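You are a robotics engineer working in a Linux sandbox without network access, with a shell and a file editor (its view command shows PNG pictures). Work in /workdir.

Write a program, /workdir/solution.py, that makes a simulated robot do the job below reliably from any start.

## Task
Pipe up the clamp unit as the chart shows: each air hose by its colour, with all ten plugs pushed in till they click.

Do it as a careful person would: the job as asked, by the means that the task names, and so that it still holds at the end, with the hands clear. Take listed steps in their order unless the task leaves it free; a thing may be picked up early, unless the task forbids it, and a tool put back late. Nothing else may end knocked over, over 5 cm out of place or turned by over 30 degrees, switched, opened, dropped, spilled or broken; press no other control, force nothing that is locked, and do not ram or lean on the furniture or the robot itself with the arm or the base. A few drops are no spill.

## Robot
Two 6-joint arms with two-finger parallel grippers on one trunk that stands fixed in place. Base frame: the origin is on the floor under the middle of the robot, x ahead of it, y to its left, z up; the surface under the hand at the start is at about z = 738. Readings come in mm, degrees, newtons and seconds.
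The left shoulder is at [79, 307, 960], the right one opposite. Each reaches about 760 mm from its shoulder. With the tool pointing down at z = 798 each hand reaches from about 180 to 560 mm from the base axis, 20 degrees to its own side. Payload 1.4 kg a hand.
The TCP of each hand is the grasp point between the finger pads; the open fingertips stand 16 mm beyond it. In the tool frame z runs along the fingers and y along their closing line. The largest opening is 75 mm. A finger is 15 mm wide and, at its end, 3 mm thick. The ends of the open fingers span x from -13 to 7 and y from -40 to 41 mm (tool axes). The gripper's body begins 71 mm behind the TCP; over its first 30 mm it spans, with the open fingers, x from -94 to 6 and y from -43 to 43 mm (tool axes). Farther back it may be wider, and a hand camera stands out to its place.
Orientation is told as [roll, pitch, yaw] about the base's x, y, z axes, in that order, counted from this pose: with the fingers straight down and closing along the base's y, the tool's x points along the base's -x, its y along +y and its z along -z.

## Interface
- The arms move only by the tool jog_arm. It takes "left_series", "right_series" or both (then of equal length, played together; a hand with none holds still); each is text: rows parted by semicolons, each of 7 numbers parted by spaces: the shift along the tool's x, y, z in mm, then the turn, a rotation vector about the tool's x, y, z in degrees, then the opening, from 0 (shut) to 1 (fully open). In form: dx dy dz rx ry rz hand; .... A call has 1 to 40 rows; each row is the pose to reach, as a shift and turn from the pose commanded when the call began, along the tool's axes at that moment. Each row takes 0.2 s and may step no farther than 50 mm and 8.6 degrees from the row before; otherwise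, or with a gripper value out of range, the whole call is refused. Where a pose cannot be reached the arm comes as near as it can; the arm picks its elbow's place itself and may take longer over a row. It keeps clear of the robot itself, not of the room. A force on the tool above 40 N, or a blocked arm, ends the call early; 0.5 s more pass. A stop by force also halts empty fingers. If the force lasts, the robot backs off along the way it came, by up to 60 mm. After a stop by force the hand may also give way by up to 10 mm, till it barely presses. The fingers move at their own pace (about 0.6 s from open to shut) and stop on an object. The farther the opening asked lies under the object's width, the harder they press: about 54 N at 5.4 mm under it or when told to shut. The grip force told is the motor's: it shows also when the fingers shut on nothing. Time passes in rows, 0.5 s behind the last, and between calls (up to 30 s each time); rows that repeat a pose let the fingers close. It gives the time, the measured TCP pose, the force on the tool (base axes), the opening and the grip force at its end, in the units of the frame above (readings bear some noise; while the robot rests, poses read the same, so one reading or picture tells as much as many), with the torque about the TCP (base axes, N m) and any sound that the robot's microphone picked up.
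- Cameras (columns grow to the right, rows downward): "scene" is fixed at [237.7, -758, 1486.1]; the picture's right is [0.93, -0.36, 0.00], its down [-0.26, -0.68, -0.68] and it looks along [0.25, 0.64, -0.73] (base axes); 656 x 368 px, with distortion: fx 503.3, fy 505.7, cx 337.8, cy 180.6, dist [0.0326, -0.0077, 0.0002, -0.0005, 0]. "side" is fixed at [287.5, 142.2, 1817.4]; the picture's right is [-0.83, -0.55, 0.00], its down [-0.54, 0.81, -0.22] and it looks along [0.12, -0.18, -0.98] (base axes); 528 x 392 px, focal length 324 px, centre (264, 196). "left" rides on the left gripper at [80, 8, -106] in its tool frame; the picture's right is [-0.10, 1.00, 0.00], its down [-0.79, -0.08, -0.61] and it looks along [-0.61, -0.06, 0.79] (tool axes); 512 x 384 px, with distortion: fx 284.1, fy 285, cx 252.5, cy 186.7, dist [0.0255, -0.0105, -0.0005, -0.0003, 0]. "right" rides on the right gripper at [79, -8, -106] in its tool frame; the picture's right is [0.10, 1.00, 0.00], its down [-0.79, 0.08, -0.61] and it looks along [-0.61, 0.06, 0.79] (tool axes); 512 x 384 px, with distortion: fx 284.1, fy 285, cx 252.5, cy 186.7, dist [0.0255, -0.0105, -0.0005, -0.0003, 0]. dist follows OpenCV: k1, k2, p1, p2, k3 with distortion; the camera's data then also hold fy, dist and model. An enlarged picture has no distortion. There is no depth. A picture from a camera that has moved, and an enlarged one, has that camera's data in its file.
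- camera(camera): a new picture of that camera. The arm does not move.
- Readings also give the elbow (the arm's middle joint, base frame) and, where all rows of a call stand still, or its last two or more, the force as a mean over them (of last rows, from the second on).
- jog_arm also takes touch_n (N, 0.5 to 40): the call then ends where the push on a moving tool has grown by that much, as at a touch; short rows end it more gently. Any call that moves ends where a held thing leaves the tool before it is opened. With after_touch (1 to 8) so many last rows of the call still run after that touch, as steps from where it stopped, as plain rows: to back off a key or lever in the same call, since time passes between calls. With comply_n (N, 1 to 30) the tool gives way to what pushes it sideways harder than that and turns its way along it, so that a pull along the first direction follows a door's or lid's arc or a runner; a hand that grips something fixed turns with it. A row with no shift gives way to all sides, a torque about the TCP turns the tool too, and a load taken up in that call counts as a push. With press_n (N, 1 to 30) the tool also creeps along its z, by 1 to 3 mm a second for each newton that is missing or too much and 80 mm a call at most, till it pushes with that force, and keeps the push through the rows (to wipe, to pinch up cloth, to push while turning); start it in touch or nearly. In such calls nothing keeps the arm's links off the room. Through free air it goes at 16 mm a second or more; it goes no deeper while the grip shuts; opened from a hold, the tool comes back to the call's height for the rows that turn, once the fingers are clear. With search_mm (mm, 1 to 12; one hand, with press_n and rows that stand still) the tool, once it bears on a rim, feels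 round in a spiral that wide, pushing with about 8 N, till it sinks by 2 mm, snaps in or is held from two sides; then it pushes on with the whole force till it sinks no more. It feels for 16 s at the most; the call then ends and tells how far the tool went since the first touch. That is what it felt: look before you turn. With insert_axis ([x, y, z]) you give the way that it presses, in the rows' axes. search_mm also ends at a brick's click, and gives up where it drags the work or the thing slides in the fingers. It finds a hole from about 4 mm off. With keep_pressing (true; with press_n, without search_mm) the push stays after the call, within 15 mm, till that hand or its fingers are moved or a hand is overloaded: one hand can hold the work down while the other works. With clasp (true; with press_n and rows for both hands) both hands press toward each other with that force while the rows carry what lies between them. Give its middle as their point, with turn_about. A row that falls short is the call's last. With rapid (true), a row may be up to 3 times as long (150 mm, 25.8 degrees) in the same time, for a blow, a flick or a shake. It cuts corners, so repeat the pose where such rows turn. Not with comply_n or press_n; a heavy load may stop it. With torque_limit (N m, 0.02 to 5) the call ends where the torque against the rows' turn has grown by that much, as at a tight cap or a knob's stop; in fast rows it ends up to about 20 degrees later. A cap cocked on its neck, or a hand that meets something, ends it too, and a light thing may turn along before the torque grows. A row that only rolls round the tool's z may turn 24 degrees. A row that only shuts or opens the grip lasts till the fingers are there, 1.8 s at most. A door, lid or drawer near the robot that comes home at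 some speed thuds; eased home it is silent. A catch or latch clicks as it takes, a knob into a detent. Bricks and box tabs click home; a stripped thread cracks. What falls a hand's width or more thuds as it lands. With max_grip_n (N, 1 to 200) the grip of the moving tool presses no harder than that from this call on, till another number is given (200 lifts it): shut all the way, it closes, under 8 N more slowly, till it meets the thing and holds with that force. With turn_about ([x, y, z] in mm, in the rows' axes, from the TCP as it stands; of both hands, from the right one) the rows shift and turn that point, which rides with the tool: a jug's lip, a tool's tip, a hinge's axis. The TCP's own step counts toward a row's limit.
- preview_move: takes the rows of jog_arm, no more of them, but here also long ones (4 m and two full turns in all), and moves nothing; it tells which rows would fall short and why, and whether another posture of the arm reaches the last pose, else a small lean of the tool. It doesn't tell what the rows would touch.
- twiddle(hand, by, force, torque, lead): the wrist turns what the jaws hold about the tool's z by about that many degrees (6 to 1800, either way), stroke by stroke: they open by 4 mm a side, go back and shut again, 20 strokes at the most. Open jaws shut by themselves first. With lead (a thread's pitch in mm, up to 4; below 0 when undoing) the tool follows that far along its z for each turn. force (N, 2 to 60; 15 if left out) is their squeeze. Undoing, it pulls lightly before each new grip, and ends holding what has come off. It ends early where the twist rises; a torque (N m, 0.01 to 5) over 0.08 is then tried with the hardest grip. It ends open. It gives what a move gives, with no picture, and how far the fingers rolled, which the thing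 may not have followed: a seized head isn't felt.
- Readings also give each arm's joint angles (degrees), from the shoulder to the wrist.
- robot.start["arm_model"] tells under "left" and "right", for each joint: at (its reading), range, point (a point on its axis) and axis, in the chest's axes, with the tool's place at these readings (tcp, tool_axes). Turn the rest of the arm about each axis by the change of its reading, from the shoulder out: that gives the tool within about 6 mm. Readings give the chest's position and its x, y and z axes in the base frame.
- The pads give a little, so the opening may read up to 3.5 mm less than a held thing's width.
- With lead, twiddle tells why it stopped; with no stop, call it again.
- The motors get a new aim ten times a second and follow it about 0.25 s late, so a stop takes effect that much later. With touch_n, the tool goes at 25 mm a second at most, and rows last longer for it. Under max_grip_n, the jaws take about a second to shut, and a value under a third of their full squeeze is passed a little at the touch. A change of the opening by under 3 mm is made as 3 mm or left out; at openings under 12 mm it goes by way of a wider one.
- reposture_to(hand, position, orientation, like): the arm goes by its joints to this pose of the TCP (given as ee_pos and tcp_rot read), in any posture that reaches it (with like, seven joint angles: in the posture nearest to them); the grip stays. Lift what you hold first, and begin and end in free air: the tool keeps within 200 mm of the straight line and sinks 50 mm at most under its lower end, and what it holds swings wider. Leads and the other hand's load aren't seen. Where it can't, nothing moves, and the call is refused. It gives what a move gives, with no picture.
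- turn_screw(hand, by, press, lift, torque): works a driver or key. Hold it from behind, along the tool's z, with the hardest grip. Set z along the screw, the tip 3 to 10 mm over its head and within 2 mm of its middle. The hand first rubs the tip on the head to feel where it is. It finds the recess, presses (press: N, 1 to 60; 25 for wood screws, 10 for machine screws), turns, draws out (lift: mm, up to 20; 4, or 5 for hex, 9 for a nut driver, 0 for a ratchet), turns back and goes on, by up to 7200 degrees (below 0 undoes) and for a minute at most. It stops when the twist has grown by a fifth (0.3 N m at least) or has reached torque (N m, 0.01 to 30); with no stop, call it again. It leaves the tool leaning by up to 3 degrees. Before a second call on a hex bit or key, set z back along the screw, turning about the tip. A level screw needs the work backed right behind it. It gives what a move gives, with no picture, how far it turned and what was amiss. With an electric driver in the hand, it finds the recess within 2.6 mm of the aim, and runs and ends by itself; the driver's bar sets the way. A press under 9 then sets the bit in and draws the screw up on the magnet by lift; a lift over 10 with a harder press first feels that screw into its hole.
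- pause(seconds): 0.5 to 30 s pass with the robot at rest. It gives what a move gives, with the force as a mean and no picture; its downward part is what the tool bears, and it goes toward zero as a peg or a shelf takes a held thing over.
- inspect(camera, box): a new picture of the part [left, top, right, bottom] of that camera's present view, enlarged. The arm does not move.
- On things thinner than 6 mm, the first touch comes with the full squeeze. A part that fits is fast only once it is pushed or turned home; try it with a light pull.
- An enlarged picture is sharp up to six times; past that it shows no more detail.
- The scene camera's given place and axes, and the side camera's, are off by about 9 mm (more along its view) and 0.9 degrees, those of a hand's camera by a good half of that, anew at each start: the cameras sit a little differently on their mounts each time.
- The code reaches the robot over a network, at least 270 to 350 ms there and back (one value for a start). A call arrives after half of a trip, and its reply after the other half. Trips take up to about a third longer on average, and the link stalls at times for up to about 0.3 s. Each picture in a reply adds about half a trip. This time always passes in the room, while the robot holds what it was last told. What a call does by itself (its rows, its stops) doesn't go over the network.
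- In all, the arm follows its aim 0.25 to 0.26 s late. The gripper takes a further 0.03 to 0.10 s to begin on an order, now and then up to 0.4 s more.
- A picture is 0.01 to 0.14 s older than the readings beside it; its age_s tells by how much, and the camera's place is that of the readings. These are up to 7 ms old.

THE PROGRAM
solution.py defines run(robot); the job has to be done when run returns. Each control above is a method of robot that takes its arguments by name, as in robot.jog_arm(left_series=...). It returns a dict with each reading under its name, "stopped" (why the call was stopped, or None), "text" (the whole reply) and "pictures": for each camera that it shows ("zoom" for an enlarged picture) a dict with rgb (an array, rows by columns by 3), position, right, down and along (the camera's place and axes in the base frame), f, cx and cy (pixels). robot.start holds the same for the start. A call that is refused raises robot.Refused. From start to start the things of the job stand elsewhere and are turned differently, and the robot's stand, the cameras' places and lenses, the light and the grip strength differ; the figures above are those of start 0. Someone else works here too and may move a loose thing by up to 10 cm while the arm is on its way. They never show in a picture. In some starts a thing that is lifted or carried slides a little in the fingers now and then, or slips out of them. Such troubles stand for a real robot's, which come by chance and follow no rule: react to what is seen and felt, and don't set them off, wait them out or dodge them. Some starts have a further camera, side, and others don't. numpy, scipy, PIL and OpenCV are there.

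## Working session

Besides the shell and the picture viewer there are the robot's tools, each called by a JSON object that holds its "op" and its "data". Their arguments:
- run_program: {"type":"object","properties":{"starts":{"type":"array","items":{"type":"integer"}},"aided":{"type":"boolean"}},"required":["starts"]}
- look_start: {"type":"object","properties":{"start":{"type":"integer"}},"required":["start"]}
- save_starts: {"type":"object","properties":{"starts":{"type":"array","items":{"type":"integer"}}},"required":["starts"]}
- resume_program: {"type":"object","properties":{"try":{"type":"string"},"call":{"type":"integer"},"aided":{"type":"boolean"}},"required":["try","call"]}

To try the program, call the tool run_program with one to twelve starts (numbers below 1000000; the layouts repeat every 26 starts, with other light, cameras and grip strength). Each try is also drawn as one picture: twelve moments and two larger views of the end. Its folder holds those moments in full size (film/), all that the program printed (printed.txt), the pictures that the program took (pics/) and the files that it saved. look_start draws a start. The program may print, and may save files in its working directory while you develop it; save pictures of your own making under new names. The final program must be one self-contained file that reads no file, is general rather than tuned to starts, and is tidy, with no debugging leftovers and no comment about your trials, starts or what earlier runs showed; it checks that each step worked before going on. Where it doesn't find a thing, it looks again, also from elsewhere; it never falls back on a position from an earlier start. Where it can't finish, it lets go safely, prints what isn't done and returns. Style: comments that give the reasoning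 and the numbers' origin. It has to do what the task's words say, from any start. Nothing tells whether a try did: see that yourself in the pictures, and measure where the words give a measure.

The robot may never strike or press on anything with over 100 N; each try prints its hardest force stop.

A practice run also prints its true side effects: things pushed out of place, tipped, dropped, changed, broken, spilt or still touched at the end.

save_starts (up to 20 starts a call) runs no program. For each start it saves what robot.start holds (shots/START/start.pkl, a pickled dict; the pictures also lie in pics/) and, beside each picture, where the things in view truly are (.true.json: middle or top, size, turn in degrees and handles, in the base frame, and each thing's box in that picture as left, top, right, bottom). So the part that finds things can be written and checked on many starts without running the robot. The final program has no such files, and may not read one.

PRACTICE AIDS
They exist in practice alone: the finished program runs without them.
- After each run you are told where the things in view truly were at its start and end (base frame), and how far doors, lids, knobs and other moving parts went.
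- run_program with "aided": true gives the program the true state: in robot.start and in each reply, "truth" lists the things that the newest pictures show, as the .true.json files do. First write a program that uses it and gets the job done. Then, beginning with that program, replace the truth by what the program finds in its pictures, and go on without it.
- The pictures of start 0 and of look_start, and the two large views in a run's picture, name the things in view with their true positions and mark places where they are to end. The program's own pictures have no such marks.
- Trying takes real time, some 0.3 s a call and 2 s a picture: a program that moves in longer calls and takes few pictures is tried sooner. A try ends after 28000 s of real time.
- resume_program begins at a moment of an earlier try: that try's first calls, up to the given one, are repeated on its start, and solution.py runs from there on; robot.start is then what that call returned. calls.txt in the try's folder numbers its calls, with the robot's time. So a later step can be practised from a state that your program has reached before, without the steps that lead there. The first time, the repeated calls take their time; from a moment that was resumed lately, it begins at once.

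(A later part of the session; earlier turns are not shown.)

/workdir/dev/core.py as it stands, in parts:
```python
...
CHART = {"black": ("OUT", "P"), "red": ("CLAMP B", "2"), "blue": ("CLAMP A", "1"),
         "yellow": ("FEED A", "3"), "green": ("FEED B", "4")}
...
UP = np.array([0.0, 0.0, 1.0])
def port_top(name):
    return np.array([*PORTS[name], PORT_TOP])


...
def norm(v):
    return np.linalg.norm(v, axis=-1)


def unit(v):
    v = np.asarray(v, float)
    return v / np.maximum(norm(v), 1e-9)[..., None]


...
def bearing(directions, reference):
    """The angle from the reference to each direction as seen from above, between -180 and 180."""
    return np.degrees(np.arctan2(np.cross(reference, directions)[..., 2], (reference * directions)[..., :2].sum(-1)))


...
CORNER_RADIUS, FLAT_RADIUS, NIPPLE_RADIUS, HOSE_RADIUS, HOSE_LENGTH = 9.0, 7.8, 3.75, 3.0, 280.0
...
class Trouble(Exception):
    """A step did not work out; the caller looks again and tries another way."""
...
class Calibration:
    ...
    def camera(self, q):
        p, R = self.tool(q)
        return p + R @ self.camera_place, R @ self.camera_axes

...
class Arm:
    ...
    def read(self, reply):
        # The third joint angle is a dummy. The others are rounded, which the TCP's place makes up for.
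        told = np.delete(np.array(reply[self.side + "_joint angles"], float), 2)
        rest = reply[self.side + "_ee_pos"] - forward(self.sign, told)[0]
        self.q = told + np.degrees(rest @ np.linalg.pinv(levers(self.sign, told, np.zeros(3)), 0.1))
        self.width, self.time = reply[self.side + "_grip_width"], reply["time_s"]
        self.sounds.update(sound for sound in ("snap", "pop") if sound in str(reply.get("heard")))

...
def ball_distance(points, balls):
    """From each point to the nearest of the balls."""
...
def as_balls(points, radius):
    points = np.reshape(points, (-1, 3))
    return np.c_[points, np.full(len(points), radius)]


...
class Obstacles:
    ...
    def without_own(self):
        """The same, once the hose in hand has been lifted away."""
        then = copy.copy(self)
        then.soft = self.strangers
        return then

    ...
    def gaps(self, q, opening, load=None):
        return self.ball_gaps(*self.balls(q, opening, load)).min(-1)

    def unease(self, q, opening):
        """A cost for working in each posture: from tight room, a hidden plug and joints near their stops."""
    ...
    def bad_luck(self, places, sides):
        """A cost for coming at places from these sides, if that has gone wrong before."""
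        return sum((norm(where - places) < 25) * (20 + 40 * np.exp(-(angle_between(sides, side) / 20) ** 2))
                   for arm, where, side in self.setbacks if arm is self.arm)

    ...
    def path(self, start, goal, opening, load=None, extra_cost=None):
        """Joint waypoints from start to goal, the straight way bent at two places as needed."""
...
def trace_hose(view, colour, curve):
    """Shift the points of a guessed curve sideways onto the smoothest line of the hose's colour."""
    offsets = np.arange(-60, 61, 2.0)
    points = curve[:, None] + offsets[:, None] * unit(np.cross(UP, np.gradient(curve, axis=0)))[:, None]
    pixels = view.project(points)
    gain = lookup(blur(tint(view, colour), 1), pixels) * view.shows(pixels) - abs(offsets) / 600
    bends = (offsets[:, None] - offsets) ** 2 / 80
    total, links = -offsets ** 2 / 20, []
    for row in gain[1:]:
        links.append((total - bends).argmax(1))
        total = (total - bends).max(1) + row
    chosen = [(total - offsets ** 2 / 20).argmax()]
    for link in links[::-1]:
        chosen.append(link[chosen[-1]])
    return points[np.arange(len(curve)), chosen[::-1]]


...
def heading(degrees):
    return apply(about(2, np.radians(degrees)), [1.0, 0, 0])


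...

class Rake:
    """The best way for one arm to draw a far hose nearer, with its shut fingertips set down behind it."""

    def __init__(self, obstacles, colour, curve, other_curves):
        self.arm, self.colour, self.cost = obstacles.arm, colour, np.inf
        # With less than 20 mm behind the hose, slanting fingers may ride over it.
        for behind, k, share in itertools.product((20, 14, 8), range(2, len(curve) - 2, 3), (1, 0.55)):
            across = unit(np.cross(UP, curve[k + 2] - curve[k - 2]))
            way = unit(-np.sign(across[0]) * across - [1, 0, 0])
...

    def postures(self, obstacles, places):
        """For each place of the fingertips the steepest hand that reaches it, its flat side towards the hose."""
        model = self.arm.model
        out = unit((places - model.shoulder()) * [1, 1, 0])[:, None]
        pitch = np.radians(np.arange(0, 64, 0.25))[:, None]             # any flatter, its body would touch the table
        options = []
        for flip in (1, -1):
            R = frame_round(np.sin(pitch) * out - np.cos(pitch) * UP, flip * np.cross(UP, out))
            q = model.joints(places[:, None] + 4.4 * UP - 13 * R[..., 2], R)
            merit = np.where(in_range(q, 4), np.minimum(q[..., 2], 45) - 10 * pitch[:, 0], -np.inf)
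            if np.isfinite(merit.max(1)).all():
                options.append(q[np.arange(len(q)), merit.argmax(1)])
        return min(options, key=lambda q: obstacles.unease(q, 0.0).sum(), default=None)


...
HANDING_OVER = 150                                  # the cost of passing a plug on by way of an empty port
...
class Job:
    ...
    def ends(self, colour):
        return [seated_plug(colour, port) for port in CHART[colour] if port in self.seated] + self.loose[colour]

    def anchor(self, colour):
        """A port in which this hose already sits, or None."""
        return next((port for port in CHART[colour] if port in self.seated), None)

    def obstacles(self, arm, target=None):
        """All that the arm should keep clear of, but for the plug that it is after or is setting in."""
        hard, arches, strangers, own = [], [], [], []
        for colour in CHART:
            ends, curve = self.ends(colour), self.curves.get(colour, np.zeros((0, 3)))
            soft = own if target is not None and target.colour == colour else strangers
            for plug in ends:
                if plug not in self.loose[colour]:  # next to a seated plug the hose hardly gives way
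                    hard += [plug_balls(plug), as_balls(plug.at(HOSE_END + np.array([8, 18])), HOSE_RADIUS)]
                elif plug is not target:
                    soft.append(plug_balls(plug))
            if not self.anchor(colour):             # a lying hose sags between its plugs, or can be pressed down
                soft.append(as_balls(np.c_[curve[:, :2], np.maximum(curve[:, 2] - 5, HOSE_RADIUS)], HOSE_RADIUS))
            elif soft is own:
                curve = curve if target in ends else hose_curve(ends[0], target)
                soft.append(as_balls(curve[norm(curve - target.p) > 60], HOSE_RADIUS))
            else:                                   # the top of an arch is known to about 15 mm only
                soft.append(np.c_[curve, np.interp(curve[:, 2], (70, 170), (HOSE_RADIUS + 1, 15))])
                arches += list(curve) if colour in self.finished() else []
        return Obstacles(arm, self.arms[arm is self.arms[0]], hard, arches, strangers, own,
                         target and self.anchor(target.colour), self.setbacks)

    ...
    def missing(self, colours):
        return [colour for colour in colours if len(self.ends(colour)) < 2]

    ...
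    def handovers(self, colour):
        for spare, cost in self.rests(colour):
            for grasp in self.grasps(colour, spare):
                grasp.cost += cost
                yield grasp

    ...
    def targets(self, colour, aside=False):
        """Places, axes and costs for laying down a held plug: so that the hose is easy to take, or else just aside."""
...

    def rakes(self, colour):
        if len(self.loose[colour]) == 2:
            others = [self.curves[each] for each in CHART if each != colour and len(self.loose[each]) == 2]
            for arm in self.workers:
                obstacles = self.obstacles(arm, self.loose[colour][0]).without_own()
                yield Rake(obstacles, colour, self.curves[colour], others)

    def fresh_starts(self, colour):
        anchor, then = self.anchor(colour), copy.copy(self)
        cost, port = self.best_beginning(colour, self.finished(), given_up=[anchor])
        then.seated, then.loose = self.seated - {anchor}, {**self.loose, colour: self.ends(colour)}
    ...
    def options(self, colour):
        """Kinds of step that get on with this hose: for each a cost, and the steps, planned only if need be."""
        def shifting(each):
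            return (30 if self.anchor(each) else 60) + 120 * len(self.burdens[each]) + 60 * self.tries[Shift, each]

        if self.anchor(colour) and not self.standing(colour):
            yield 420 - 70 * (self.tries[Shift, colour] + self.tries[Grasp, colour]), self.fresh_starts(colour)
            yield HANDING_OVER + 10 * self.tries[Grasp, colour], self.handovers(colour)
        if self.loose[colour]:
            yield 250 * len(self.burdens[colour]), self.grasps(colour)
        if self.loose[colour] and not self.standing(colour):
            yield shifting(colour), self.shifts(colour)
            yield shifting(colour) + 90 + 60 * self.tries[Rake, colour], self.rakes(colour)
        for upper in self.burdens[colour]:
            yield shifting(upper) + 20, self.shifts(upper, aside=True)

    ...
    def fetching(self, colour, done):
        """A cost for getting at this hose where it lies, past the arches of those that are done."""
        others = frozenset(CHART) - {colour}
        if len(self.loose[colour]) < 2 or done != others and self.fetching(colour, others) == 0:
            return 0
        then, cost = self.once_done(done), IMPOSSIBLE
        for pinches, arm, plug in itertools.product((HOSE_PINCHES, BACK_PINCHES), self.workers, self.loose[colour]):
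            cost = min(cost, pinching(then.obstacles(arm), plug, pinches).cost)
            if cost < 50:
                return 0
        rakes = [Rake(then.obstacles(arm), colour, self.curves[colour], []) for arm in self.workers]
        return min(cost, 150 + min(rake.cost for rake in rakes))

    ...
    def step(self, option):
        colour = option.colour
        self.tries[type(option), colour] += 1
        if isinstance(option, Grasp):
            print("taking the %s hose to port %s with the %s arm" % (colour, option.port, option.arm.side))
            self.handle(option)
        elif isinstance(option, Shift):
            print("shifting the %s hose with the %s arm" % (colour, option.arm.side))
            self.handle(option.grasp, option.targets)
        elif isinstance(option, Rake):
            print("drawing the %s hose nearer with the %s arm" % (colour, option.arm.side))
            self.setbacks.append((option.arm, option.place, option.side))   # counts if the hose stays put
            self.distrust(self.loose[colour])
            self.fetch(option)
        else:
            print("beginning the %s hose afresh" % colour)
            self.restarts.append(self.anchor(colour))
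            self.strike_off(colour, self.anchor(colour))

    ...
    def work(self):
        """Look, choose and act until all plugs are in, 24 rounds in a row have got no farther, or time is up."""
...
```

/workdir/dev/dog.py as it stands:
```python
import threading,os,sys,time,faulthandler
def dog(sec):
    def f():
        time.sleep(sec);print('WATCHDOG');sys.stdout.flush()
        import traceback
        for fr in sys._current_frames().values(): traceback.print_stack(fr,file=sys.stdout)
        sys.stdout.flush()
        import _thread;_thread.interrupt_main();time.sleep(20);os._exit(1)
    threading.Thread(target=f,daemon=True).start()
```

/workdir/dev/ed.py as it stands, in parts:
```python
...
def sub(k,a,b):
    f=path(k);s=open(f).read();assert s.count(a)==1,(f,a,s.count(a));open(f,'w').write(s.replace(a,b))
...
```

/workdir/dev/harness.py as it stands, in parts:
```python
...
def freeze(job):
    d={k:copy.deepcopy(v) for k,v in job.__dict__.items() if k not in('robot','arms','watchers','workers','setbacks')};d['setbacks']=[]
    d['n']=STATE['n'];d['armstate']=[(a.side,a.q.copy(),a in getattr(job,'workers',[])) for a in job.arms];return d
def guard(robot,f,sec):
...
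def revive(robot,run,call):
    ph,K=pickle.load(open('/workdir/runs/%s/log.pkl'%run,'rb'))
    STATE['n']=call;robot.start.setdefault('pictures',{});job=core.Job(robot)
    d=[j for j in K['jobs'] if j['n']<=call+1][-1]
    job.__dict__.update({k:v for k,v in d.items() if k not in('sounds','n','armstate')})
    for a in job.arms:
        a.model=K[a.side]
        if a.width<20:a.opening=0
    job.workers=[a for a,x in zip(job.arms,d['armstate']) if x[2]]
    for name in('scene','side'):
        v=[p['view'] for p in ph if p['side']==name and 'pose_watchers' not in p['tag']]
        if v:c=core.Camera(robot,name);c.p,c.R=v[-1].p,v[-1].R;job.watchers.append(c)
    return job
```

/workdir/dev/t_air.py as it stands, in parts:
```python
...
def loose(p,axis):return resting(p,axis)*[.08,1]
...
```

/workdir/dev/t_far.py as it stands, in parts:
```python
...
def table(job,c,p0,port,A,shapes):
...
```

View /workdir/v/a.png

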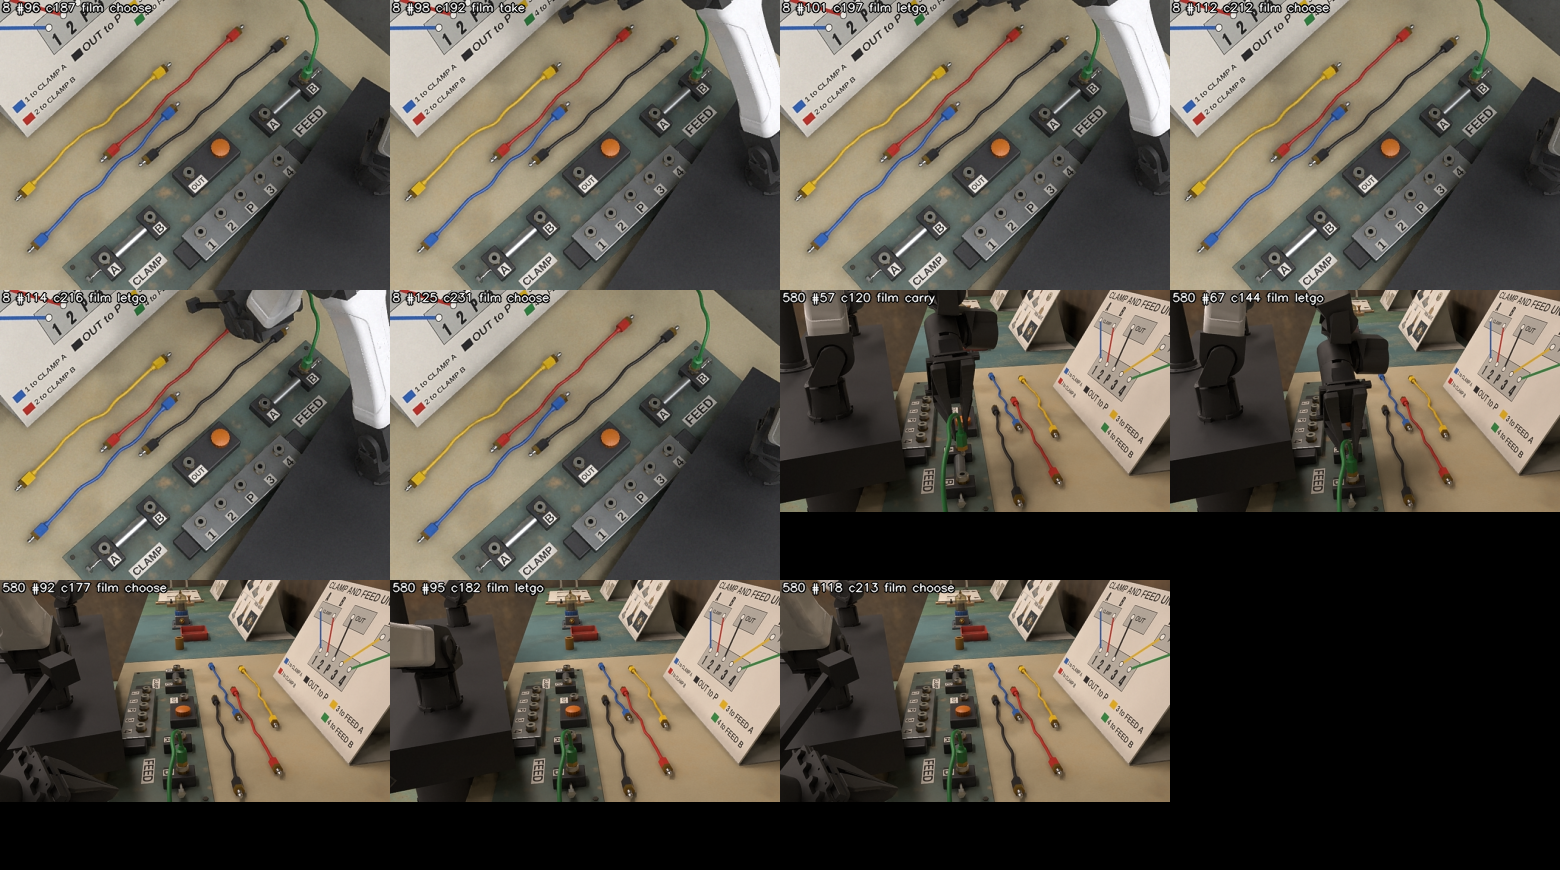

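```bash
cd /workdir/dev; export OMP_NUM_THREADS=1 OPENBLAS_NUM_THREADS=1; cat > e.py <<'EOF'
from ed import *
f='/workdir/src/g_plan.py';s=open(f).read()
a=s.index('class Rake:');b=s.index('    def postures(self')
s=s[:a]+'''def drawing_strokes(curve, other_curves):
    """Costs and ways for fingertips that are set down behind a lying hose and draw it nearer."""
    for behind, k, share in itertools.product((20, 14, 8), range(2, len(curve) - 2, 3), (1, 0.55)):
        across = unit(np.cross(UP, curve[k + 2] - curve[k - 2]))
        way = unit(-np.sign(across[0]) * across - [1, 0, 0])
        start = curve[k] * [1, 1, 0] - behind * way
        length = share * min((start[0] - 165) / -way[0], 220)           # nearer, the ports would be in the hand's way
        if length < behind + 24 or curve[k, 2] > 25:
            continue
        steps = np.arange(0, length, 4)
        met = steps[ball_distance(start + np.outer(steps, way), as_balls(other_curves, 0)) < 12]
        if len(met) and met[0] > behind + 54:                           # stop short of the next hose if that helps
            length, met = met[0] - 25, []
        stroke = start + np.outer(np.linspace(0, length, 8), way)
        # Set down close behind the hose, slanting fingers may ride over it.
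        cost = (20 - behind) ** 2 + (k - len(curve) // 2) ** 2 / 8 + 150 * (len(met) > 0) + 1500 / length
        yield cost, np.vstack([start + 35 * UP + 10 * way, stroke, stroke[-1] + 45 * UP])


def sweeping_strokes(port, ends, places, costs):
    """Costs and ways for fingers that push a begun hose round its port, till its free end is at one of these places.

    An end that is not seen will have swung far round to one side or the other."""
    foot = port_top(port) * [1, 1, 0]
    for now in [bearing(end.p - foot, heading(0)) for end in ends] or (-105, 105):
        for goal, cost in zip(bearing(places - foot, heading(0)), costs):
            # At 180 mm from the port the hose is some 70 mm high; at 30 mm the fingertips pass over lying plugs.
            stroke = foot + 180 * heading(np.linspace(now + 25 * np.sign(now - goal), goal, 12)) + 30 * UP
            if abs(goal - now) > 20:
                yield cost + abs(goal - now) / 2, np.vstack([stroke[0] + 70 * UP, stroke, stroke[-1] + 130 * UP])


class Rake:
    """The best of these strokes for one arm, which moves a hose that it cannot take by pushing it with shut fingers."""

    def __init__(self, obstacles, colour, strokes):
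        self.arm, self.colour, self.cost = obstacles.arm, colour, np.inf
        for cost, places in sorted(strokes, key=lambda stroke: stroke[0]):
            q = self.postures(obstacles, places) if cost < self.cost else None
            room = 0 if q is None else obstacles.gaps(q, 0.0)[2].min()
            if room < 15:                                               # the camera would hook into an arch
                continue
            start, way = places[1], unit(places[2] - places[1])
            cost += obstacles.unease(q, 0.0).mean() / 2 + max(0, 40 - room) ** 2 / 5 + obstacles.bad_luck(start, way)
            if cost < self.cost:
                self.cost, self.place, self.side, self.q = cost, start, way, q

'''+s[b:]
open(f,'w').write(s)
sub('g','''the steepest hand that reaches it, its flat side towards the hose."""''','''the steepest hand that reaches it, its flat side towards the robot."""''')
sub('h','''    def rakes(self, colour):
        if len(self.loose[colour]) == 2:
            others = [self.curves[each] for each in CHART if each != colour and len(self.loose[each]) == 2]
            for arm in self.workers:
                obstacles = self.obstacles(arm, self.loose[colour][0]).without_own()
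                yield Rake(obstacles, colour, self.curves[colour], others)
''','''    def rakes(self, colour):
        if self.anchor(colour):
            places, _, costs = self.targets(colour)
            strokes = list(sweeping_strokes(self.anchor(colour), self.loose[colour], places, costs))
        else:
            others = [self.curves[each] for each in CHART if each != colour and len(self.loose[each]) == 2]
            strokes = [] if self.missing([colour]) else list(drawing_strokes(self.curves[colour], others))
        for arm in self.workers:
            yield Rake(self.obstacles(arm, self.ends(colour)[0]).without_own(), colour, strokes)
''')
sub('h','''            yield HANDING_OVER + 10 * self.tries[Grasp, colour], self.handovers(colour)
''','''            yield HANDING_OVER + 10 * self.tries[Grasp, colour], self.handovers(colour)
            yield 280 + 150 * self.tries[Rake, colour], self.rakes(colour)
''')
sub('h','''            yield shifting(colour) + 90 + 60 * self.tries[Rake, colour], self.rakes(colour)
''','''            if not self.anchor(colour):
                yield shifting(colour) + 90 + 60 * self.tries[Rake, colour], self.rakes(colour)
''')
sub('h','''        rakes = [Rake(then.obstacles(arm), colour, self.curves[colour], []) for arm in self.workers]
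''','''        rakes = [Rake(then.obstacles(arm), colour, drawing_strokes(self.curves[colour], [])) for arm in self.workers]
''')
sub('h','''drawing the %s hose nearer with''','''drawing the %s hose along with''')
sub('f','''    offsets = np.arange(-60, 61, 2.0)
    points = curve[:, None] + offsets''','''    offsets = np.arange(-60, 61, 2.0)
    # Within some 50 mm of its plugs, a lying hose sags down to the table.
    sag = np.interp(norm(curve[:, None] - curve[[0, -1]]).min(1), (0, 50), (0, FLAT_RADIUS - HOSE_RADIUS))
    curve = np.c_[curve[:, :2], np.maximum(curve[:, 2] - sag, HOSE_RADIUS)]
    points = curve[:, None] + offsets''')
EOF
python3 e.py; cd ..; python3 build.py; awk 'length>120' dev/core.py; cd dev; python3 t_r.py 0518:187 0518:231 051580:177 051580:274 051320:368; python3 t_628.py | tail -6 | cut -c1-220; grep -n "curves" ../src/h_job.py | cut -c1-170
```

```text
0518:187 green {} [(420, [('Res', '', False, 9999)]), (150, [('Gra', 'FEED A', 'l', 9999), ('Gra', 'FEED A', 'r', 51)]), (280, [('Rak', '', 'l', 9999), ('Rak', '', 'r', 81)]), (0, [('Gra', '4', 'l', 9999), ('Gra', '4', 'r', 9999)]), (30, [('Shi', '', 'l', 9999), ('Shi', '', 'r', 159), ('Shi', '', 'l', 9999), ('Shi', '', 'r', 9999)])] 8s
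0518:231 green {(<class 'core.Shift'>, 'green'): 1, (<class 'core.Grasp'>, 'green'): 1} [(280, [('Res', '', False, 9999)]), (160, [('Gra', 'FEED A', 'l', 9999), ('Gra', 'FEED A', 'r', 9999)]), (280, [('Rak', '', 'l', 9999), ('Rak', '', 'r', 86)]), (0, [('Gra', '4', 'l', 9999), ('Gra', '4', 'r', 9999)]), (90, [('Shi', '', 'l', 9999), ('Shi', '', 'r', 9999), ('Shi', '', 'l', 9999), ('Shi', '', 'r', 9999)])] 8s
051580:177 green {} [(420, [('Res', '', False, 1774)]), (150, [('Gra', 'FEED A', 'l', 9999), ('Gra', 'FEED A', 'r', 361)]), (280, [('Rak', '', 'l', 9999), ('Rak', '', 'r', 121)]), (0, [('Gra', '4', 'l', 9999), ('Gra', '4', 'r', 9999)]), (30, [('Shi', '', 'l', 9999), ('Shi', '', 'r', 9999), ('Shi', '', 'l', 9999), ('Shi', '', 'r', 334)])] 7s
051580:274 green {(<class 'core.Shift'>, 'green'): 2} [(280, [('Res', '', False, 9999)]), (150, []), (280, [('Rak', '', 'l', 9999), ('Rak', '', 'r', 439)])] 5s
051320:368 yellow {} [(420, [('Res', '', False, 656)]), (150, [('Gra', 'OUT', 'l', 9999), ('Gra', 'OUT', 'r', 9999), ('Gra', '2', 'l', 9999), ('Gra', '2', 'r', 9999)]), (280, [('Rak', '', 'l', 9999), ('Rak', '', 'r', 9999)]), (0, [('Gra', 'FEED A', 'l', 9999), ('Gra', 'FEED A', 'r', 9999)]), (30, [('Shi', '', 'l', 9999), ('Shi', '', 'r', 3218), ('Shi', '', 'l', 9999), ('Shi', '', 'r', 308)])] 9s
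yellow left [array([286., 223.]), array([ 247., -107.])] pinch [[9999, 9999, 9999], [9999, 9999, 9999]] rake 28 (array([293., 117.,   0.]), array([ 22.,  85.,  45., -13.,  94., -88.]), 'pitch 62')
yellow right [array([286., 223.]), array([ 247., -107.])] pinch [[9999, 9999, 9999], [9999, 9999, 9999]] rake 178 (array([283.,  26.,   0.]), array([ 19.,  89.,  38., -11.,  86.,  88.]), 'pitch 64')
green left [array([303., 154.]), array([ 307., -178.])] pinch [[9999, 9999, 9999], [9999, 9999, 9999]] rake 351 (array([311., 117.,   0.]), array([ 22.,  93.,  28.,  -6.,  94., -88.]), 'pitch 64')
green right [array([303., 154.]), array([ 307., -178.])] pinch [[9999, 9999, 9999], [9999, 9999, 9999]] rake 45 (array([ 326., -123.,    0.]), array([  6.,  85.,  45., -15.,  86.,  88.]), 'pitch 64')
green left [array([309., 153.]), array([ 329., -178.])] pinch [[9999, 9999, 9999], [9999, 9999, 9999]] rake inf False
green right [array([309., 153.]), array([ 329., -178.])] pinch [[9999, 9999, 9999], [9999, 9999, 9999]] rake 88 (array([ 340., -126.,    0.]), array([ 6., 91., 33., -8., 86., 88.]), 'pitch 64')
18:        self.curves = {}                            # of the hoses whose two ends are known
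41:            ends, curve = self.ends(colour), self.curves.get(colour, np.zeros((0, 3)))
177:        self.curves.pop(colour, None)
179:            self.curves[colour] = hose_curve(*self.ends(colour))
262:            view = self.watchers[0].photo(np.vstack([self.curves[colour] for colour in lying]), 100)
263:            self.curves.update({colour: trace_hose(view, colour, self.curves[colour]) for colour in lying})
265:                if lies_under(view, lower, *((*self.loose[each], self.curves[each]) for each in (lower, upper))):
328:            then.loose, then.curves = {**self.loose, colour: [seated_plug(colour, spare)]}, dict(self.curves)
365:        then.curves = {colour: hose_curve(*then.ends(colour)) for colour in colours}
393:        """Ways to lay the hose down afresh. A begun hose curves away from its plug, so it is taken nearer to that."""
408:            others = [self.curves[each] for each in CHART if each != colour and len(self.loose[each]) == 2]
409:            strokes = [] if self.missing([colour]) else list(drawing_strokes(self.curves[colour], others))
468:        rakes = [Rake(then.obstacles(arm), colour, drawing_strokes(self.curves[colour], [])) for arm in self.workers]
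```

```bash
cd /workdir; grep -n "class Camera" -A42 src/c_view.py; ls runs | grep -v "_start[0-9]*$" | tail -5; for r in $(ls -d runs/04[79]* runs/04[0-3]* 2>/dev/null | tail -3); do echo $r; cat $r/solution.py | head -20; done
```

```text
38:class Camera:
39-    """Takes enlarged pictures, which come without distortion. As made, it is posed in the base frame."""
40-
41-    def __init__(self, robot, name):
42-        picture = robot.start["pictures"].get(name) or robot.camera(camera=name)["pictures"][name]
43-        self.robot, self.name = robot, name
44-        self.size = np.array(picture["rgb"].shape[1::-1], float)
45-        self.f, self.centre = picture["f"], [picture["cx"], picture["cy"]]
46-        self.p = np.array(picture["position"], float)
47-        self.R = turn(turn_vector(np.column_stack([picture["right"], picture["down"], picture["along"]])))
48-        self.marks_seen = 0                         # how many of the unit's marks a fixed camera is posed on
49-
50-    def photo(self, target=None, span=None):
51-        """The whole picture, or the part that shows span mm round the target, which may be many points."""
52-        box = np.r_[0, 0, self.size]
53-        if target is not None:
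54-            depth = max(np.mean((target - self.p) @ self.R[:, 2]), 50)
55-            pixels = View(None, self.f, self.centre, self.p, self.R).project(np.atleast_2d(target))
56-            size = self.size * np.clip(max((np.ptp(pixels, 0) + span * self.f / depth) / self.size), 1 / 6, 1)
57-            corner = np.clip((pixels.min(0) + pixels.max(0) - size) / 2, 0, self.size - size)
58-            box = np.r_[corner, corner + size]
59-        picture = self.robot.inspect(camera=self.name, box=[int(round(b)) for b in box])["pictures"]["zoom"]
60-        return View(np.ascontiguousarray(picture["rgb"]), picture["f"],
61-                    [picture["cx"] - 0.5, picture["cy"] - 0.5], self.p, self.R)
62-
63-
64-def lookup(image, pixels):
65-    """Bilinear samples of an image at an array of pixel places of any shape."""
66-    flat = pixels.reshape(-1, 2).astype(np.float32)
67-    padded = np.resize(flat, (len(flat) // 256 + 1, 256, 2))    # remap wants a small 2D map
68-    values = cv2.remap(image, padded, None, cv2.INTER_LINEAR, borderMode=cv2.BORDER_REPLICATE)
69-    return values.reshape(-1, *image.shape[2:])[:len(flat)].reshape(pixels.shape[:-1] + image.shape[2:])
70-
71-
72-def blur(image, sigma):
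73-    return cv2.GaussianBlur(image.astype(np.float32), (0, 0), sigma)
74-
75-
76-def disc(radius):
77-    size = 2 * max(1, int(round(radius))) + 1
78-    return cv2.getStructuringElement(cv2.MORPH_ELLIPSE, (size, size))
79-
80-
runs/047_start17
import sys,re;sys.path.insert(0,'/workdir/dev')
import harness,core
from core import *
def f(r,keep):
    job=core.Job(r);rng=np.random.default_rng(1);D=keep['D']=[];arm=job.arms[0]
    job.arms[1].move([PARKINGS[1]]);arm.opening=17;arm.move([PARKINGS[2]]);arm.move([np.array([55,20,85,10,60,-30.])])
    for it in range(100000):
        if len(D)>=400:break
        az,sl=rng.uniform(45,90),rng.uniform(46,64);held=ideal_hold('red',sl);force=rng.choice([0,0,8,20]);arm.opening=op=17 if force else rng.choice([17,32])
        p,R=tool_for(held,np.array([0,rng.uniform(-290,-200),rng.uniform(778,815)]),unit(UP+.05*rng.normal(size=3)),heading(az))
        xs=np.arange(300,130,-1.);q=inverse(arm.sign,p+np.outer(xs,[1,0,0]),np.tile(R,(len(xs),1,1)))
        q=q+np.nan_to_num(levers(arm.sign,q,held.at(COLLAR))@(force*np.array([.2,0,-1]))/1000/STIFFNESS)
        c=np.nan_to_num(self_clearance(arm,q,op),nan=-1)
        k=np.nonzero((c[:-1]>0)&(c[1:]<=0))[0]
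        if not len(k) or k[0]<16 or k[0]>len(xs)-23:continue
        Q=q[k[0]-16:k[0]+22]
        if not in_range(Q,1).all():continue
        t=r.preview_move(**arm.series([Q[0]-[8,10,0,0,0,0],*Q]))['text'];D.append((az,sl,force,op,Q,t))
    print(len(D),D[0][-1][-300:])
def run(robot):harness.guard(robot,f,400)
runs/049_start505
import sys,re,pickle;sys.path.insert(0,'/workdir/dev')
import core
from core import *
def run(robot):
    C={c['n']:c for c in pickle.load(open('/workdir/runs/048_start505/log.pkl','rb'))[1]['calls']}
    arm=Arm.__new__(Arm);arm.side='left';arm.sign=-1;arm.opening=0;arm.command=C[195]['cmd'][-1]
    for n in (196,198):
        r=robot.jog_arm(**arm.series(C[n]['cmd']));arm.command=C[n]['cmd'][-1]
        print(n,C[n]['cmd'][[0,-1]].round(1).tolist(),len(C[n]['cmd']),C[n]['q'].round(1),[l for l in r['text'].split('\n') if not re.match('right|chest',l)])
        if n==196:robot.inspect(camera='left',box=[100,100,300,300])
```

```bash
cd /workdir; python3 - <<'EOF'
f='dev/harness.py';s=open(f).read()
s=s.replace("c.p,c.R=v[-1].p,v[-1].R;job.watchers.append(c)\n","c.p,c.R=v[-1].p,v[-1].R;c.marks_seen=16;job.watchers.append(c)\n    first=[p['side'] for p in ph if p['tag'].startswith('film')][0];job.watchers.sort(key=lambda c:c.name!=first)\n")
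s+='''
def carry_on(robot,run,call,until,sec=1300):
    def f(r,keep):
        job=revive(r,run,call);job.prepare=lambda:None;step=job.step
        def s(o):
            step(o)
            if until(job):raise Trouble('enough')
        class Done(Exception):pass
        def s(o):
            step(o)
            if until(job):raise Done
        job.step=s
        try:job.work()
        except Done:pass
        del job.step,job.prepare
    guard(robot,f,sec)
'''
s=s.replace("if k not in('robot','arms','watchers','workers','setbacks')","if k not in('robot','arms','watchers','workers','setbacks','step','prepare')")
open(f,'w').write(s)
EOF
cat > solution.py <<'EOF'
import sys;sys.path.insert(0,'/workdir/dev')
import harness,core
def run(robot):
    a=('051_start8',230) if abs(robot.start['time_s']-483)<12 else ('051_start580',273)
    harness.carry_on(robot,*a,lambda j:len(j.seated)>1,900)
EOF
sed -n '228,232p' runs/051_start8/calls.txt; sed -n '271,275p' runs/051_start580/calls.txt
```

```text
228 489.7 s inspect
229 491.1 s inspect
230 493.0 s inspect
231 493.6 s inspect
232 498.6 s reposture_to
271 509.3 s jog_arm
272 509.6 s inspect
273 510.3 s inspect
274 510.9 s inspect
275 514.3 s reposture_to
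```

{"op": "resume_program", "data": {"try": "051_start8", "call": 230}}

```text
start 8: the program ran to its end; ended at 498 s after 6 calls; force stops 0; side effects: none; picture: runs/053_start8/film.png
truly, at the start (base frame, mm): black air hose middle [358.0, -309.0, 746.0]; black hose plug middle [392.0, -147.0, 749.0], turned -21.0 degrees; black hose plug middle [325.0, -472.0, 749.0], turned -25.0 degrees; blue air hose middle [432.0, -82.0, 746.0]; blue hose plug middle [453.0, 83.0, 749.0], turned -16.0 degrees; blue hose plug middle [411.0, -246.0, 749.0], turned -17.0 degrees; red air hose middle [429.0, -279.0, 746.0]; red hose plug middle [452.0, -115.0, 749.0], turned -18.0 degrees; red hose plug middle [405.0, -443.0, 749.0], turned -19.0 degrees; yellow air hose middle [500.0, -139.0, 746.0]; yellow hose plug middle [528.0, 25.0, 749.0], turned -16.0 degrees; yellow hose plug middle [471.0, -302.0, 749.0], turned -19.0 degrees; green air hose middle [466.0, -209.0, 746.0]; green hose plug middle [491.0, -45.0, 749.0], turned -18.0 degrees; green hose plug middle [441.0, -373.0, 749.0], turned -22.0 degrees; bronze element middle [408.0, 311.0, 762.0], turned -101.0 degrees
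truly, at the end (base frame, mm): black air hose middle [358.0, -309.0, 746.0]; black hose plug middle [392.0, -147.0, 749.0], turned -21.0 degrees; black hose plug middle [325.0, -472.0, 749.0], turned -25.0 degrees; blue air hose middle [432.0, -82.0, 746.0]; blue hose plug middle [453.0, 83.0, 749.0], turned -16.0 degrees; blue hose plug middle [411.0, -246.0, 749.0], turned -17.0 degrees; red air hose middle [429.0, -279.0, 746.0]; red hose plug middle [452.0, -115.0, 749.0], turned -18.0 degrees; red hose plug middle [405.0, -443.0, 749.0], turned -19.0 degrees; yellow air hose middle [504.0, -139.0, 746.0]; yellow hose plug middle [528.0, 25.0, 749.0], turned -6.0 degrees; yellow hose plug middle [471.0, -301.0, 749.0], turned -12.0 degrees; green air hose middle [315.0, -502.0, 828.0]; green hose plug middle [249.0, -422.0, 786.0], turned -91.0 degrees; green hose plug middle [423.0, -593.0, 755.0], turned -1.0 degrees; bronze element middle [408.0, 311.0, 762.0], turned -101.0 degrees
ame]["position"]
          ~~~~~~~~~~~~~~~~~~~~~~~~~~~~^^^^^^
KeyError: 'scene'
seated 1 sim 496 cpu 0 real 4 pics 0
```

{"op": "resume_program", "data": {"try": "051_start580", "call": 273}}

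```text
start 580: the program ran to its end; ended at 515 s after 6 calls; force stops 0; side effects: none; picture: runs/054_start580/film.png
truly, at the start (base frame, mm): black air hose middle [358.0, -309.0, 740.0]; black hose plug middle [392.0, -147.0, 743.0], turned -21.0 degrees; black hose plug middle [325.0, -472.0, 743.0], turned -25.0 degrees; blue air hose middle [432.0, -82.0, 740.0]; blue hose plug middle [453.0, 83.0, 743.0], turned -16.0 degrees; blue hose plug middle [411.0, -246.0, 743.0], turned -17.0 degrees; red air hose middle [429.0, -279.0, 740.0]; red hose plug middle [452.0, -115.0, 743.0], turned -18.0 degrees; red hose plug middle [405.0, -443.0, 743.0], turned -19.0 degrees; yellow air hose middle [500.0, -139.0, 740.0]; yellow hose plug middle [528.0, 25.0, 743.0], turned -16.0 degrees; yellow hose plug middle [471.0, -302.0, 743.0], turned -19.0 degrees; green air hose middle [466.0, -209.0, 740.0]; green hose plug middle [491.0, -45.0, 743.0], turned -18.0 degrees; green hose plug middle [441.0, -373.0, 743.0], turned -22.0 degrees; bronze element middle [408.0, 311.0, 756.0], turned -101.0 degrees
truly, at the end (base frame, mm): black air hose middle [358.0, -309.0, 740.0]; black hose plug middle [392.0, -147.0, 743.0], turned -21.0 degrees; black hose plug middle [325.0, -472.0, 743.0], turned -25.0 degrees; blue air hose middle [432.0, -82.0, 740.0]; blue hose plug middle [453.0, 83.0, 743.0], turned -16.0 degrees; blue hose plug middle [411.0, -246.0, 743.0], turned -17.0 degrees; red air hose middle [429.0, -279.0, 740.0]; red hose plug middle [452.0, -115.0, 743.0], turned -18.0 degrees; red hose plug middle [405.0, -443.0, 743.0], turned -19.0 degrees; yellow air hose middle [508.0, -140.0, 740.0]; yellow hose plug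 middle [528.0, 25.0, 743.0], turned -5.0 degrees; yellow hose plug middle [472.0, -302.0, 743.0], turned -16.0 degrees; green air hose middle [216.0, -513.0, 799.0]; green hose plug middle [249.0, -422.0, 780.0], turned -123.0 degrees; bronze element middle [408.0, 311.0, 756.0], turned -101.0 degrees; hose chart middle [653.0, -278.0, 868.0], turned -98.0 degrees
ame]["position"]
          ~~~~~~~~~~~~~~~~~~~~~~~~~~~~^^^^^^
KeyError: 'scene'
seated 1 sim 514 cpu 0 real 4 pics 0
```

```bash
cd /workdir; python3 - <<'EOF'
f='dev/harness.py';s=open(f).read()
old="    STATE['n']=call;robot.start.setdefault('pictures',{});job=core.Job(robot)\n"
if old in s:
    s=s.replace(old,"    robot.start['pictures']={n:robot.camera(camera=n)['pictures'][n] for n in('scene','side') if any(p['side']==n for p in ph)}\n    STATE['n']+=call;job=core.Job(robot)\n")
    open(f,'w').write(s)
EOF
grep -n "def revive" -A16 dev/harness.py; cat solution.py
```

```text
141:def revive(robot,run,call):
142-    ph,K=pickle.load(open('/workdir/runs/%s/log.pkl'%run,'rb'))
143-    robot.start['pictures']={n:robot.camera(camera=n)['pictures'][n] for n in('scene','side') if any(p['side']==n for p in ph)}
144-    STATE['n']+=call;job=core.Job(robot)
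145-    d=[j for j in K['jobs'] if j['n']<=call+1][-1]
146-    job.__dict__.update({k:v for k,v in d.items() if k not in('sounds','n','armstate')})
147-    for a in job.arms:
148-        a.model=K[a.side]
149-        if a.width<20:a.opening=0
150-    job.workers=[a for a,x in zip(job.arms,d['armstate']) if x[2]]
151-    for name in('scene','side'):
152-        v=[p['view'] for p in ph if p['side']==name and 'pose_watchers' not in p['tag']]
153-        if v:c=core.Camera(robot,name);c.p,c.R=v[-1].p,v[-1].R;c.marks_seen=16;job.watchers.append(c)
154-    first=[p['side'] for p in ph if p['tag'].startswith('film')][0];job.watchers.sort(key=lambda c:c.name!=first)
155-    return job
156-
157-def carry_on(robot,run,call,until,sec=1300):
import sys;sys.path.insert(0,'/workdir/dev')
import harness,core
def run(robot):
    a=('051_start8',230) if abs(robot.start['time_s']-483)<12 else ('051_start580',273)
    harness.carry_on(robot,*a,lambda j:len(j.seated)>1,900)
```

{"op": "resume_program", "data": {"try": "051_start8", "call": 230}}

```text
start 8: the program ran to its end; ended at 886 s after 200 calls; force stops 0; side effects: none; picture: runs/055_start8/film.png
truly, at the start (base frame, mm): black air hose middle [358.0, -309.0, 746.0]; black hose plug middle [392.0, -147.0, 749.0], turned -21.0 degrees; black hose plug middle [325.0, -472.0, 749.0], turned -25.0 degrees; blue air hose middle [432.0, -82.0, 746.0]; blue hose plug middle [453.0, 83.0, 749.0], turned -16.0 degrees; blue hose plug middle [411.0, -246.0, 749.0], turned -17.0 degrees; red air hose middle [429.0, -279.0, 746.0]; red hose plug middle [452.0, -115.0, 749.0], turned -18.0 degrees; red hose plug middle [405.0, -443.0, 749.0], turned -19.0 degrees; yellow air hose middle [500.0, -139.0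, 746.0]; yellow hose plug middle [528.0, 25.0, 749.0], turned -16.0 degrees; yellow hose plug middle [471.0, -302.0, 749.0], turned -19.0 degrees; green air hose middle [466.0, -209.0, 746.0]; green hose plug middle [491.0, -45.0, 749.0], turned -18.0 degrees; green hose plug middle [441.0, -373.0, 749.0], turned -22.0 degrees; bronze element middle [408.0, 311.0, 762.0], turned -101.0 degrees
truly, at the end (base frame, mm): black air hose middle [358.0, -309.0, 746.0]; black hose plug middle [392.0, -147.0, 749.0], turned -13.0 degrees; black hose plug middle [325.0, -472.0, 749.0], turned -12.0 degrees; blue air hose middle [434.0, -82.0, 746.0]; blue hose plug middle [453.0, 83.0, 749.0], turned -7.0 degrees; blue hose plug middle [424.0, -247.0, 749.0], turned -1.0 degrees; red air hose middle [436.0, -280.0, 746.0]; red hose plug middle [451.0, -115.0, 749.0], turned -3.0 degrees; red hose plug middle [405.0, -443.0, 749.0], turned -13.0 degrees; yellow air hose middle [504.0, -139.0, 746.0]; yellow hose plug middle [528.0, 25.0, 749.0], turned -6.0 degrees; yellow hose plug middle [471.0, -302.0, 749.0], turned -11.0 degrees; green air hose middle [238.0, -349.0, 866.0]; green hose plug middle [248.0, -422.0, 786.0], turned -87.0 degrees; green hose plug middle [203.0, -267.0, 786.0], turned 91.0 degrees; hose chart middle [653.0, -278.0, 874.0], turned -98.0 degrees
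seated 2 sim 885 cpu 165 real 603 pics 113
```

{"op": "resume_program", "data": {"try": "051_start580", "call": 273}}

```text
start 580: the program ran to its end; ended at 1472 s after 511 calls; force stops 0; side effects: none; picture: runs/056_start580/film.png
truly, at the start (base frame, mm): black air hose middle [358.0, -309.0, 740.0]; black hose plug middle [392.0, -147.0, 743.0], turned -21.0 degrees; black hose plug middle [325.0, -472.0, 743.0], turned -25.0 degrees; blue air hose middle [432.0, -82.0, 740.0]; blue hose plug middle [453.0, 83.0, 743.0], turned -16.0 degrees; blue hose plug middle [411.0, -246.0, 743.0], turned -17.0 degrees; red air hose middle [429.0, -279.0, 740.0]; red hose plug middle [452.0, -115.0, 743.0], turned -18.0 degrees; red hose plug middle [405.0, -443.0, 743.0], turned -19.0 degrees; yellow air hose middle [500.0, -139.0, 740.0]; yellow hose plug middle [528.0, 25.0, 743.0], turned -16.0 degrees; yellow hose plug middle [471.0, -302.0, 743.0], turned -19.0 degrees; green air hose middle [466.0, -209.0, 740.0]; green hose plug middle [491.0, -45.0, 743.0], turned -18.0 degrees; green hose plug middle [441.0, -373.0, 743.0], turned -22.0 degrees; bronze element middle [408.0, 311.0, 756.0], turned -101.0 degrees
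truly, at the end (base frame, mm): black air hose middle [358.0, -309.0, 740.0]; black hose plug middle [392.0, -147.0, 743.0], turned -21.0 degrees; black hose plug middle [325.0, -472.0, 743.0], turned -25.0 degrees; blue air hose middle [432.0, -82.0, 740.0]; blue hose plug middle [453.0, 83.0, 743.0], turned -16.0 degrees; blue hose plug middle [411.0, -246.0, 743.0], turned -17.0 degrees; red air hose middle [429.0, -279.0, 740.0]; red hose plug middle [452.0, -115.0, 743.0], turned -18.0 degrees; red hose plug middle [405.0, -443.0, 743.0], turned -19.0 degrees; yellow air hose middle [508.0, -140.0, 740.0]; yellow hose plug middle [528.0, 25.0, 743.0], turned -5.0 degrees; yellow hose plug middle [472.0, -302.0, 743.0], turned -16.0 degrees; green air hose middle [216.0, -513.0, 799.0]; green hose plug middle [249.0, -422.0, 780.0], turned -123.0 degrees; green hose plug middle [184.0, -604.0, 680.0], turned -95.0 degrees; bronze element middle [408.0, 311.0, 756.0], turned -101.0 degrees
^^^^^^^^^^^^^^^^^^^^^^^^^^^^^^^^^^^^^
KeyboardInterrupt: time is up
seated 1 sim 1472 cpu 268 real 903 pics 265
```

```bash
cd /workdir/dev; export OMP_NUM_THREADS=1; for r in 055_start8 056_start580; do echo == $r; grep "##\|fetch\|survey green\|choose" ../runs/$r/trace.txt | cut -c1-170 | head -40; done; cat films.py
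```

```text
== 055_start8
246   498  survey green ['p[ 274.5 -368.2   15.8] tilt 55 az -23 s0.84']
247   498  choose cost 88/88 op 0  [-58.  35. 103.  38.  88.  84.] [ 168. -389.   30.] None {}
247   498 ## drawing the green hose along with the right arm
249   544    move go<fetch<step 1 r [-58.  28.  97.  52.  88.  84.] [ 168. -389.  117.] err [-0.6  0.1 -0. ]
250   547    move fetch<step<work 1 r [-58.  35. 104.  38.  89.  84.] [ 164. -389.   42.] err [-0.7 -1.7 -0.3]
252   564    move fetch<step<work 12 r [ -6.   4. 114.  59.  88.  82.] [149. -74. 179.] err [-2.1 -2.   1.8]
267   568  survey green ['p[191.7 -55.4  16.1] tilt 58 az 89 s0.80']
268   568  choose cost 43/3 op 32 [-3.  -0.  11.5] [ 65.  71.  50.  11.  97. -29.] [192. -55.  16.] sl 90 h 4 {}
268   568 ## shifting the green hose with the left arm
306   647  survey green ['p[217.6 -73.9  17.1] tilt 53 az 75 s0.80']
307   647  choose cost 43/4 op 32 [-3.   0.  11.5] [ 61.  76.  41.  11.  84. -38.] [218. -74.  17.] sl 90 h 4 {}
307   647 ## shifting the green hose with the left arm
339   708  survey green ['p[223.2 -76.7  17.1] tilt 53 az 72 s0.81']
340   708  choose cost 26/26 op 32 [-3.  -0.  11.5] [ -6.  21. 140.  -5.  91.  97.] [223. -77.  17.] sl 50 h 2 {}
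340   708 ## taking the green hose to port FEED A with the right arm
388   794  survey green ['p[  76.1 -134.    57.8] tilt 1 az -174 s1.00']
389   794  choose cost 11/11 op 32 [-3.   0.  11.5] [ 68.  61.  66.  -4.  69. -12.] [  76. -134.   58.] sl 55 h 2 {}
389   794 ## taking the green hose to port 4 with the left arm
== 056_start580
329   594  survey green ['p[  -1.6 -400.7   21. ] tilt 25 az -115 s0.60']
330   594  choose cost 230/230 op 32 [-3.   0.  11.5] [-91.  13. 155. -10.  52. -92.] [  -2. -401.   21.] sl 50 h 2 {}
330   594 ## taking the green hose to port FEED A with the right arm
335   635 ## the green plug is not seen where it was
390   728  survey green []
391   728  choose cost 439/439 op 0  [-92.  13. 140.  24.  88.  80.] [ -41. -373.   30.] None {}
391   728 ## drawing the green hose along with the right arm
393   739    move go<fetch<step 1 r [-92.   1. 133.  42.  88.  81.] [ -40. -374.  117.] err [ 0.5 -0.9 -0.7]
394   742    move fetch<step<work 1 r [-92.  13. 140.  23.  89.  80.] [ -43. -370.   44.] err [-0.6  0.1 -1.4]
396   756    move fetch<step<work 12 r [-40.  29.  82.  65.  88.  85.] [ 242. -297.  176.] err [-1.6 -0.6 -1.8]
449   840  survey green []
450   840  choose cost 499/499 op 0  [-92.  13. 140.  24.  88.  80.] [ -41. -373.   30.] None {}
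450   840 ## drawing the green hose along with the right arm
452   851    move go<fetch<step 1 r [-92.   2. 132.  43.  88.  80.] [ -41. -373.  116.] err [-0.2 -0.  -1.3]
453   854    move fetch<step<work 1 r [-92.  13. 140.  24.  89.  80.] [ -43. -370.   44.] err [-0.4 -0.5 -0.8]
455   868    move fetch<step<work 12 r [-40.  29.  82.  65.  88.  85.] [ 242. -297.  177.] err [-1.8 -0.7 -0.3]
507   951  survey green []
508   951  choose cost 559/559 op 0  [-92.  13. 140.  24.  88.  80.] [ -41. -373.   30.] None {}
508   951 ## drawing the green hose along with the right arm
510   962    move go<fetch<step 1 r [-92.   2. 133.  42.  88.  80.] [ -42. -372.  115.] err [-1.2  0.4 -2.8]
511   966    move fetch<step<work 1 r [-92.  13. 140.  24.  89.  81.] [ -43. -371.   45.] err [-0.6 -1.2 -0.1]
513   980    move fetch<step<work 12 r [-40.  29.  82.  66.  88.  85.] [ 242. -297.  177.] err [-1.5 -0.2 -0.8]
565  1063  survey green []
566  1063  choose cost 619/619 op 0  [-92.  13. 140.  24.  88.  80.] [ -41. -373.   30.] None {}
566  1063 ## drawing the green hose along with the right arm
568  1074    move go<fetch<step 1 r [-92.   2. 133.  42.  88.  80.] [ -42. -372.  116.] err [-1.   0.4 -1.8]
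569  1078    move fetch<step<work 1 r [-93.  13. 140.  24.  89.  80.] [ -44. -370.   44.] err [-1.  -0.5 -1.2]
571  1092    move fetch<step<work 12 r [-40.  29.  83.  65.  88.  85.] [ 242. -297.  175.] err [-2.1 -0.2 -2. ]
623  1175  survey green []
624  1175  choose cost 679/679 op 0  [-92.  13. 140.  24.  88.  80.] [ -41. -373.   30.] None {}
624  1175 ## drawing the green hose along with the right arm
626  1186    move go<fetch<step 1 r [-92.   1. 133.  42.  88.  81.] [ -41. -372.  115.] err [ 0.1  0.4 -2.1]
627  1189    move fetch<step<work 1 r [-92.  13. 140.  24.  89.  80.] [ -43. -371.   46.] err [-0.5 -1.6  0.5]
629  1203    move fetch<step<work 12 r [-40.  29.  83.  65.  88.  84.] [ 241. -296.  176.] err [-2.9  0.3 -1.7]
679  1282  survey green ['p[  -5. -399.   21.] tilt 25 az -116 s0.60']
680  1282  choose cost 268/268 op 32 [-3.  -0.  11.5] [ -90.   15.  145.   10.   55. -107.] [  -5. -399.   21.] sl 50 h 2 {}
680  1282 ## taking the green hose to port FEED A with the right arm
685  1292 ## the green plug is not seen where it was
741  1386  survey green []
742  1386  choose cost 739/739 op 0  [-92.  13. 140.  24.  88.  80.] [ -41. -373.   30.] None {}
from util import *
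# films.py NNN W start:calls[:tagprefix] ...  calls = a,b,c (first picture at/after each) or a-b (all between)
ims=[];W=int(sys.argv[2])
for a in sys.argv[3:]:
    s,cs,*t=a.split(':');run='%s_start%s'%(sys.argv[1],s);PH,K=load(run)
    I=[i for i,p in enumerate(PH) if p['tag'].startswith(t[0] if t else 'film') and 'file' in p]
    if '-' in cs:lo,hi=map(int,cs.split('-'));J=[i for i in I if lo<=PH[i]['call']<=hi]
    else:J=[next((i for i in I if PH[i]['call']>=int(c)),I[-1]) for c in cs.split(',')]
    ims+=[shown(run,PH,i,W/cv2.imread(PH[i]['file']).shape[1]) for i in J]
h=max(i.shape[0] for i in ims)
sheet([cv2.copyMakeBorder(i,0,h-i.shape[0],0,0,0) for i in ims],min(len(ims),1560//W))
```

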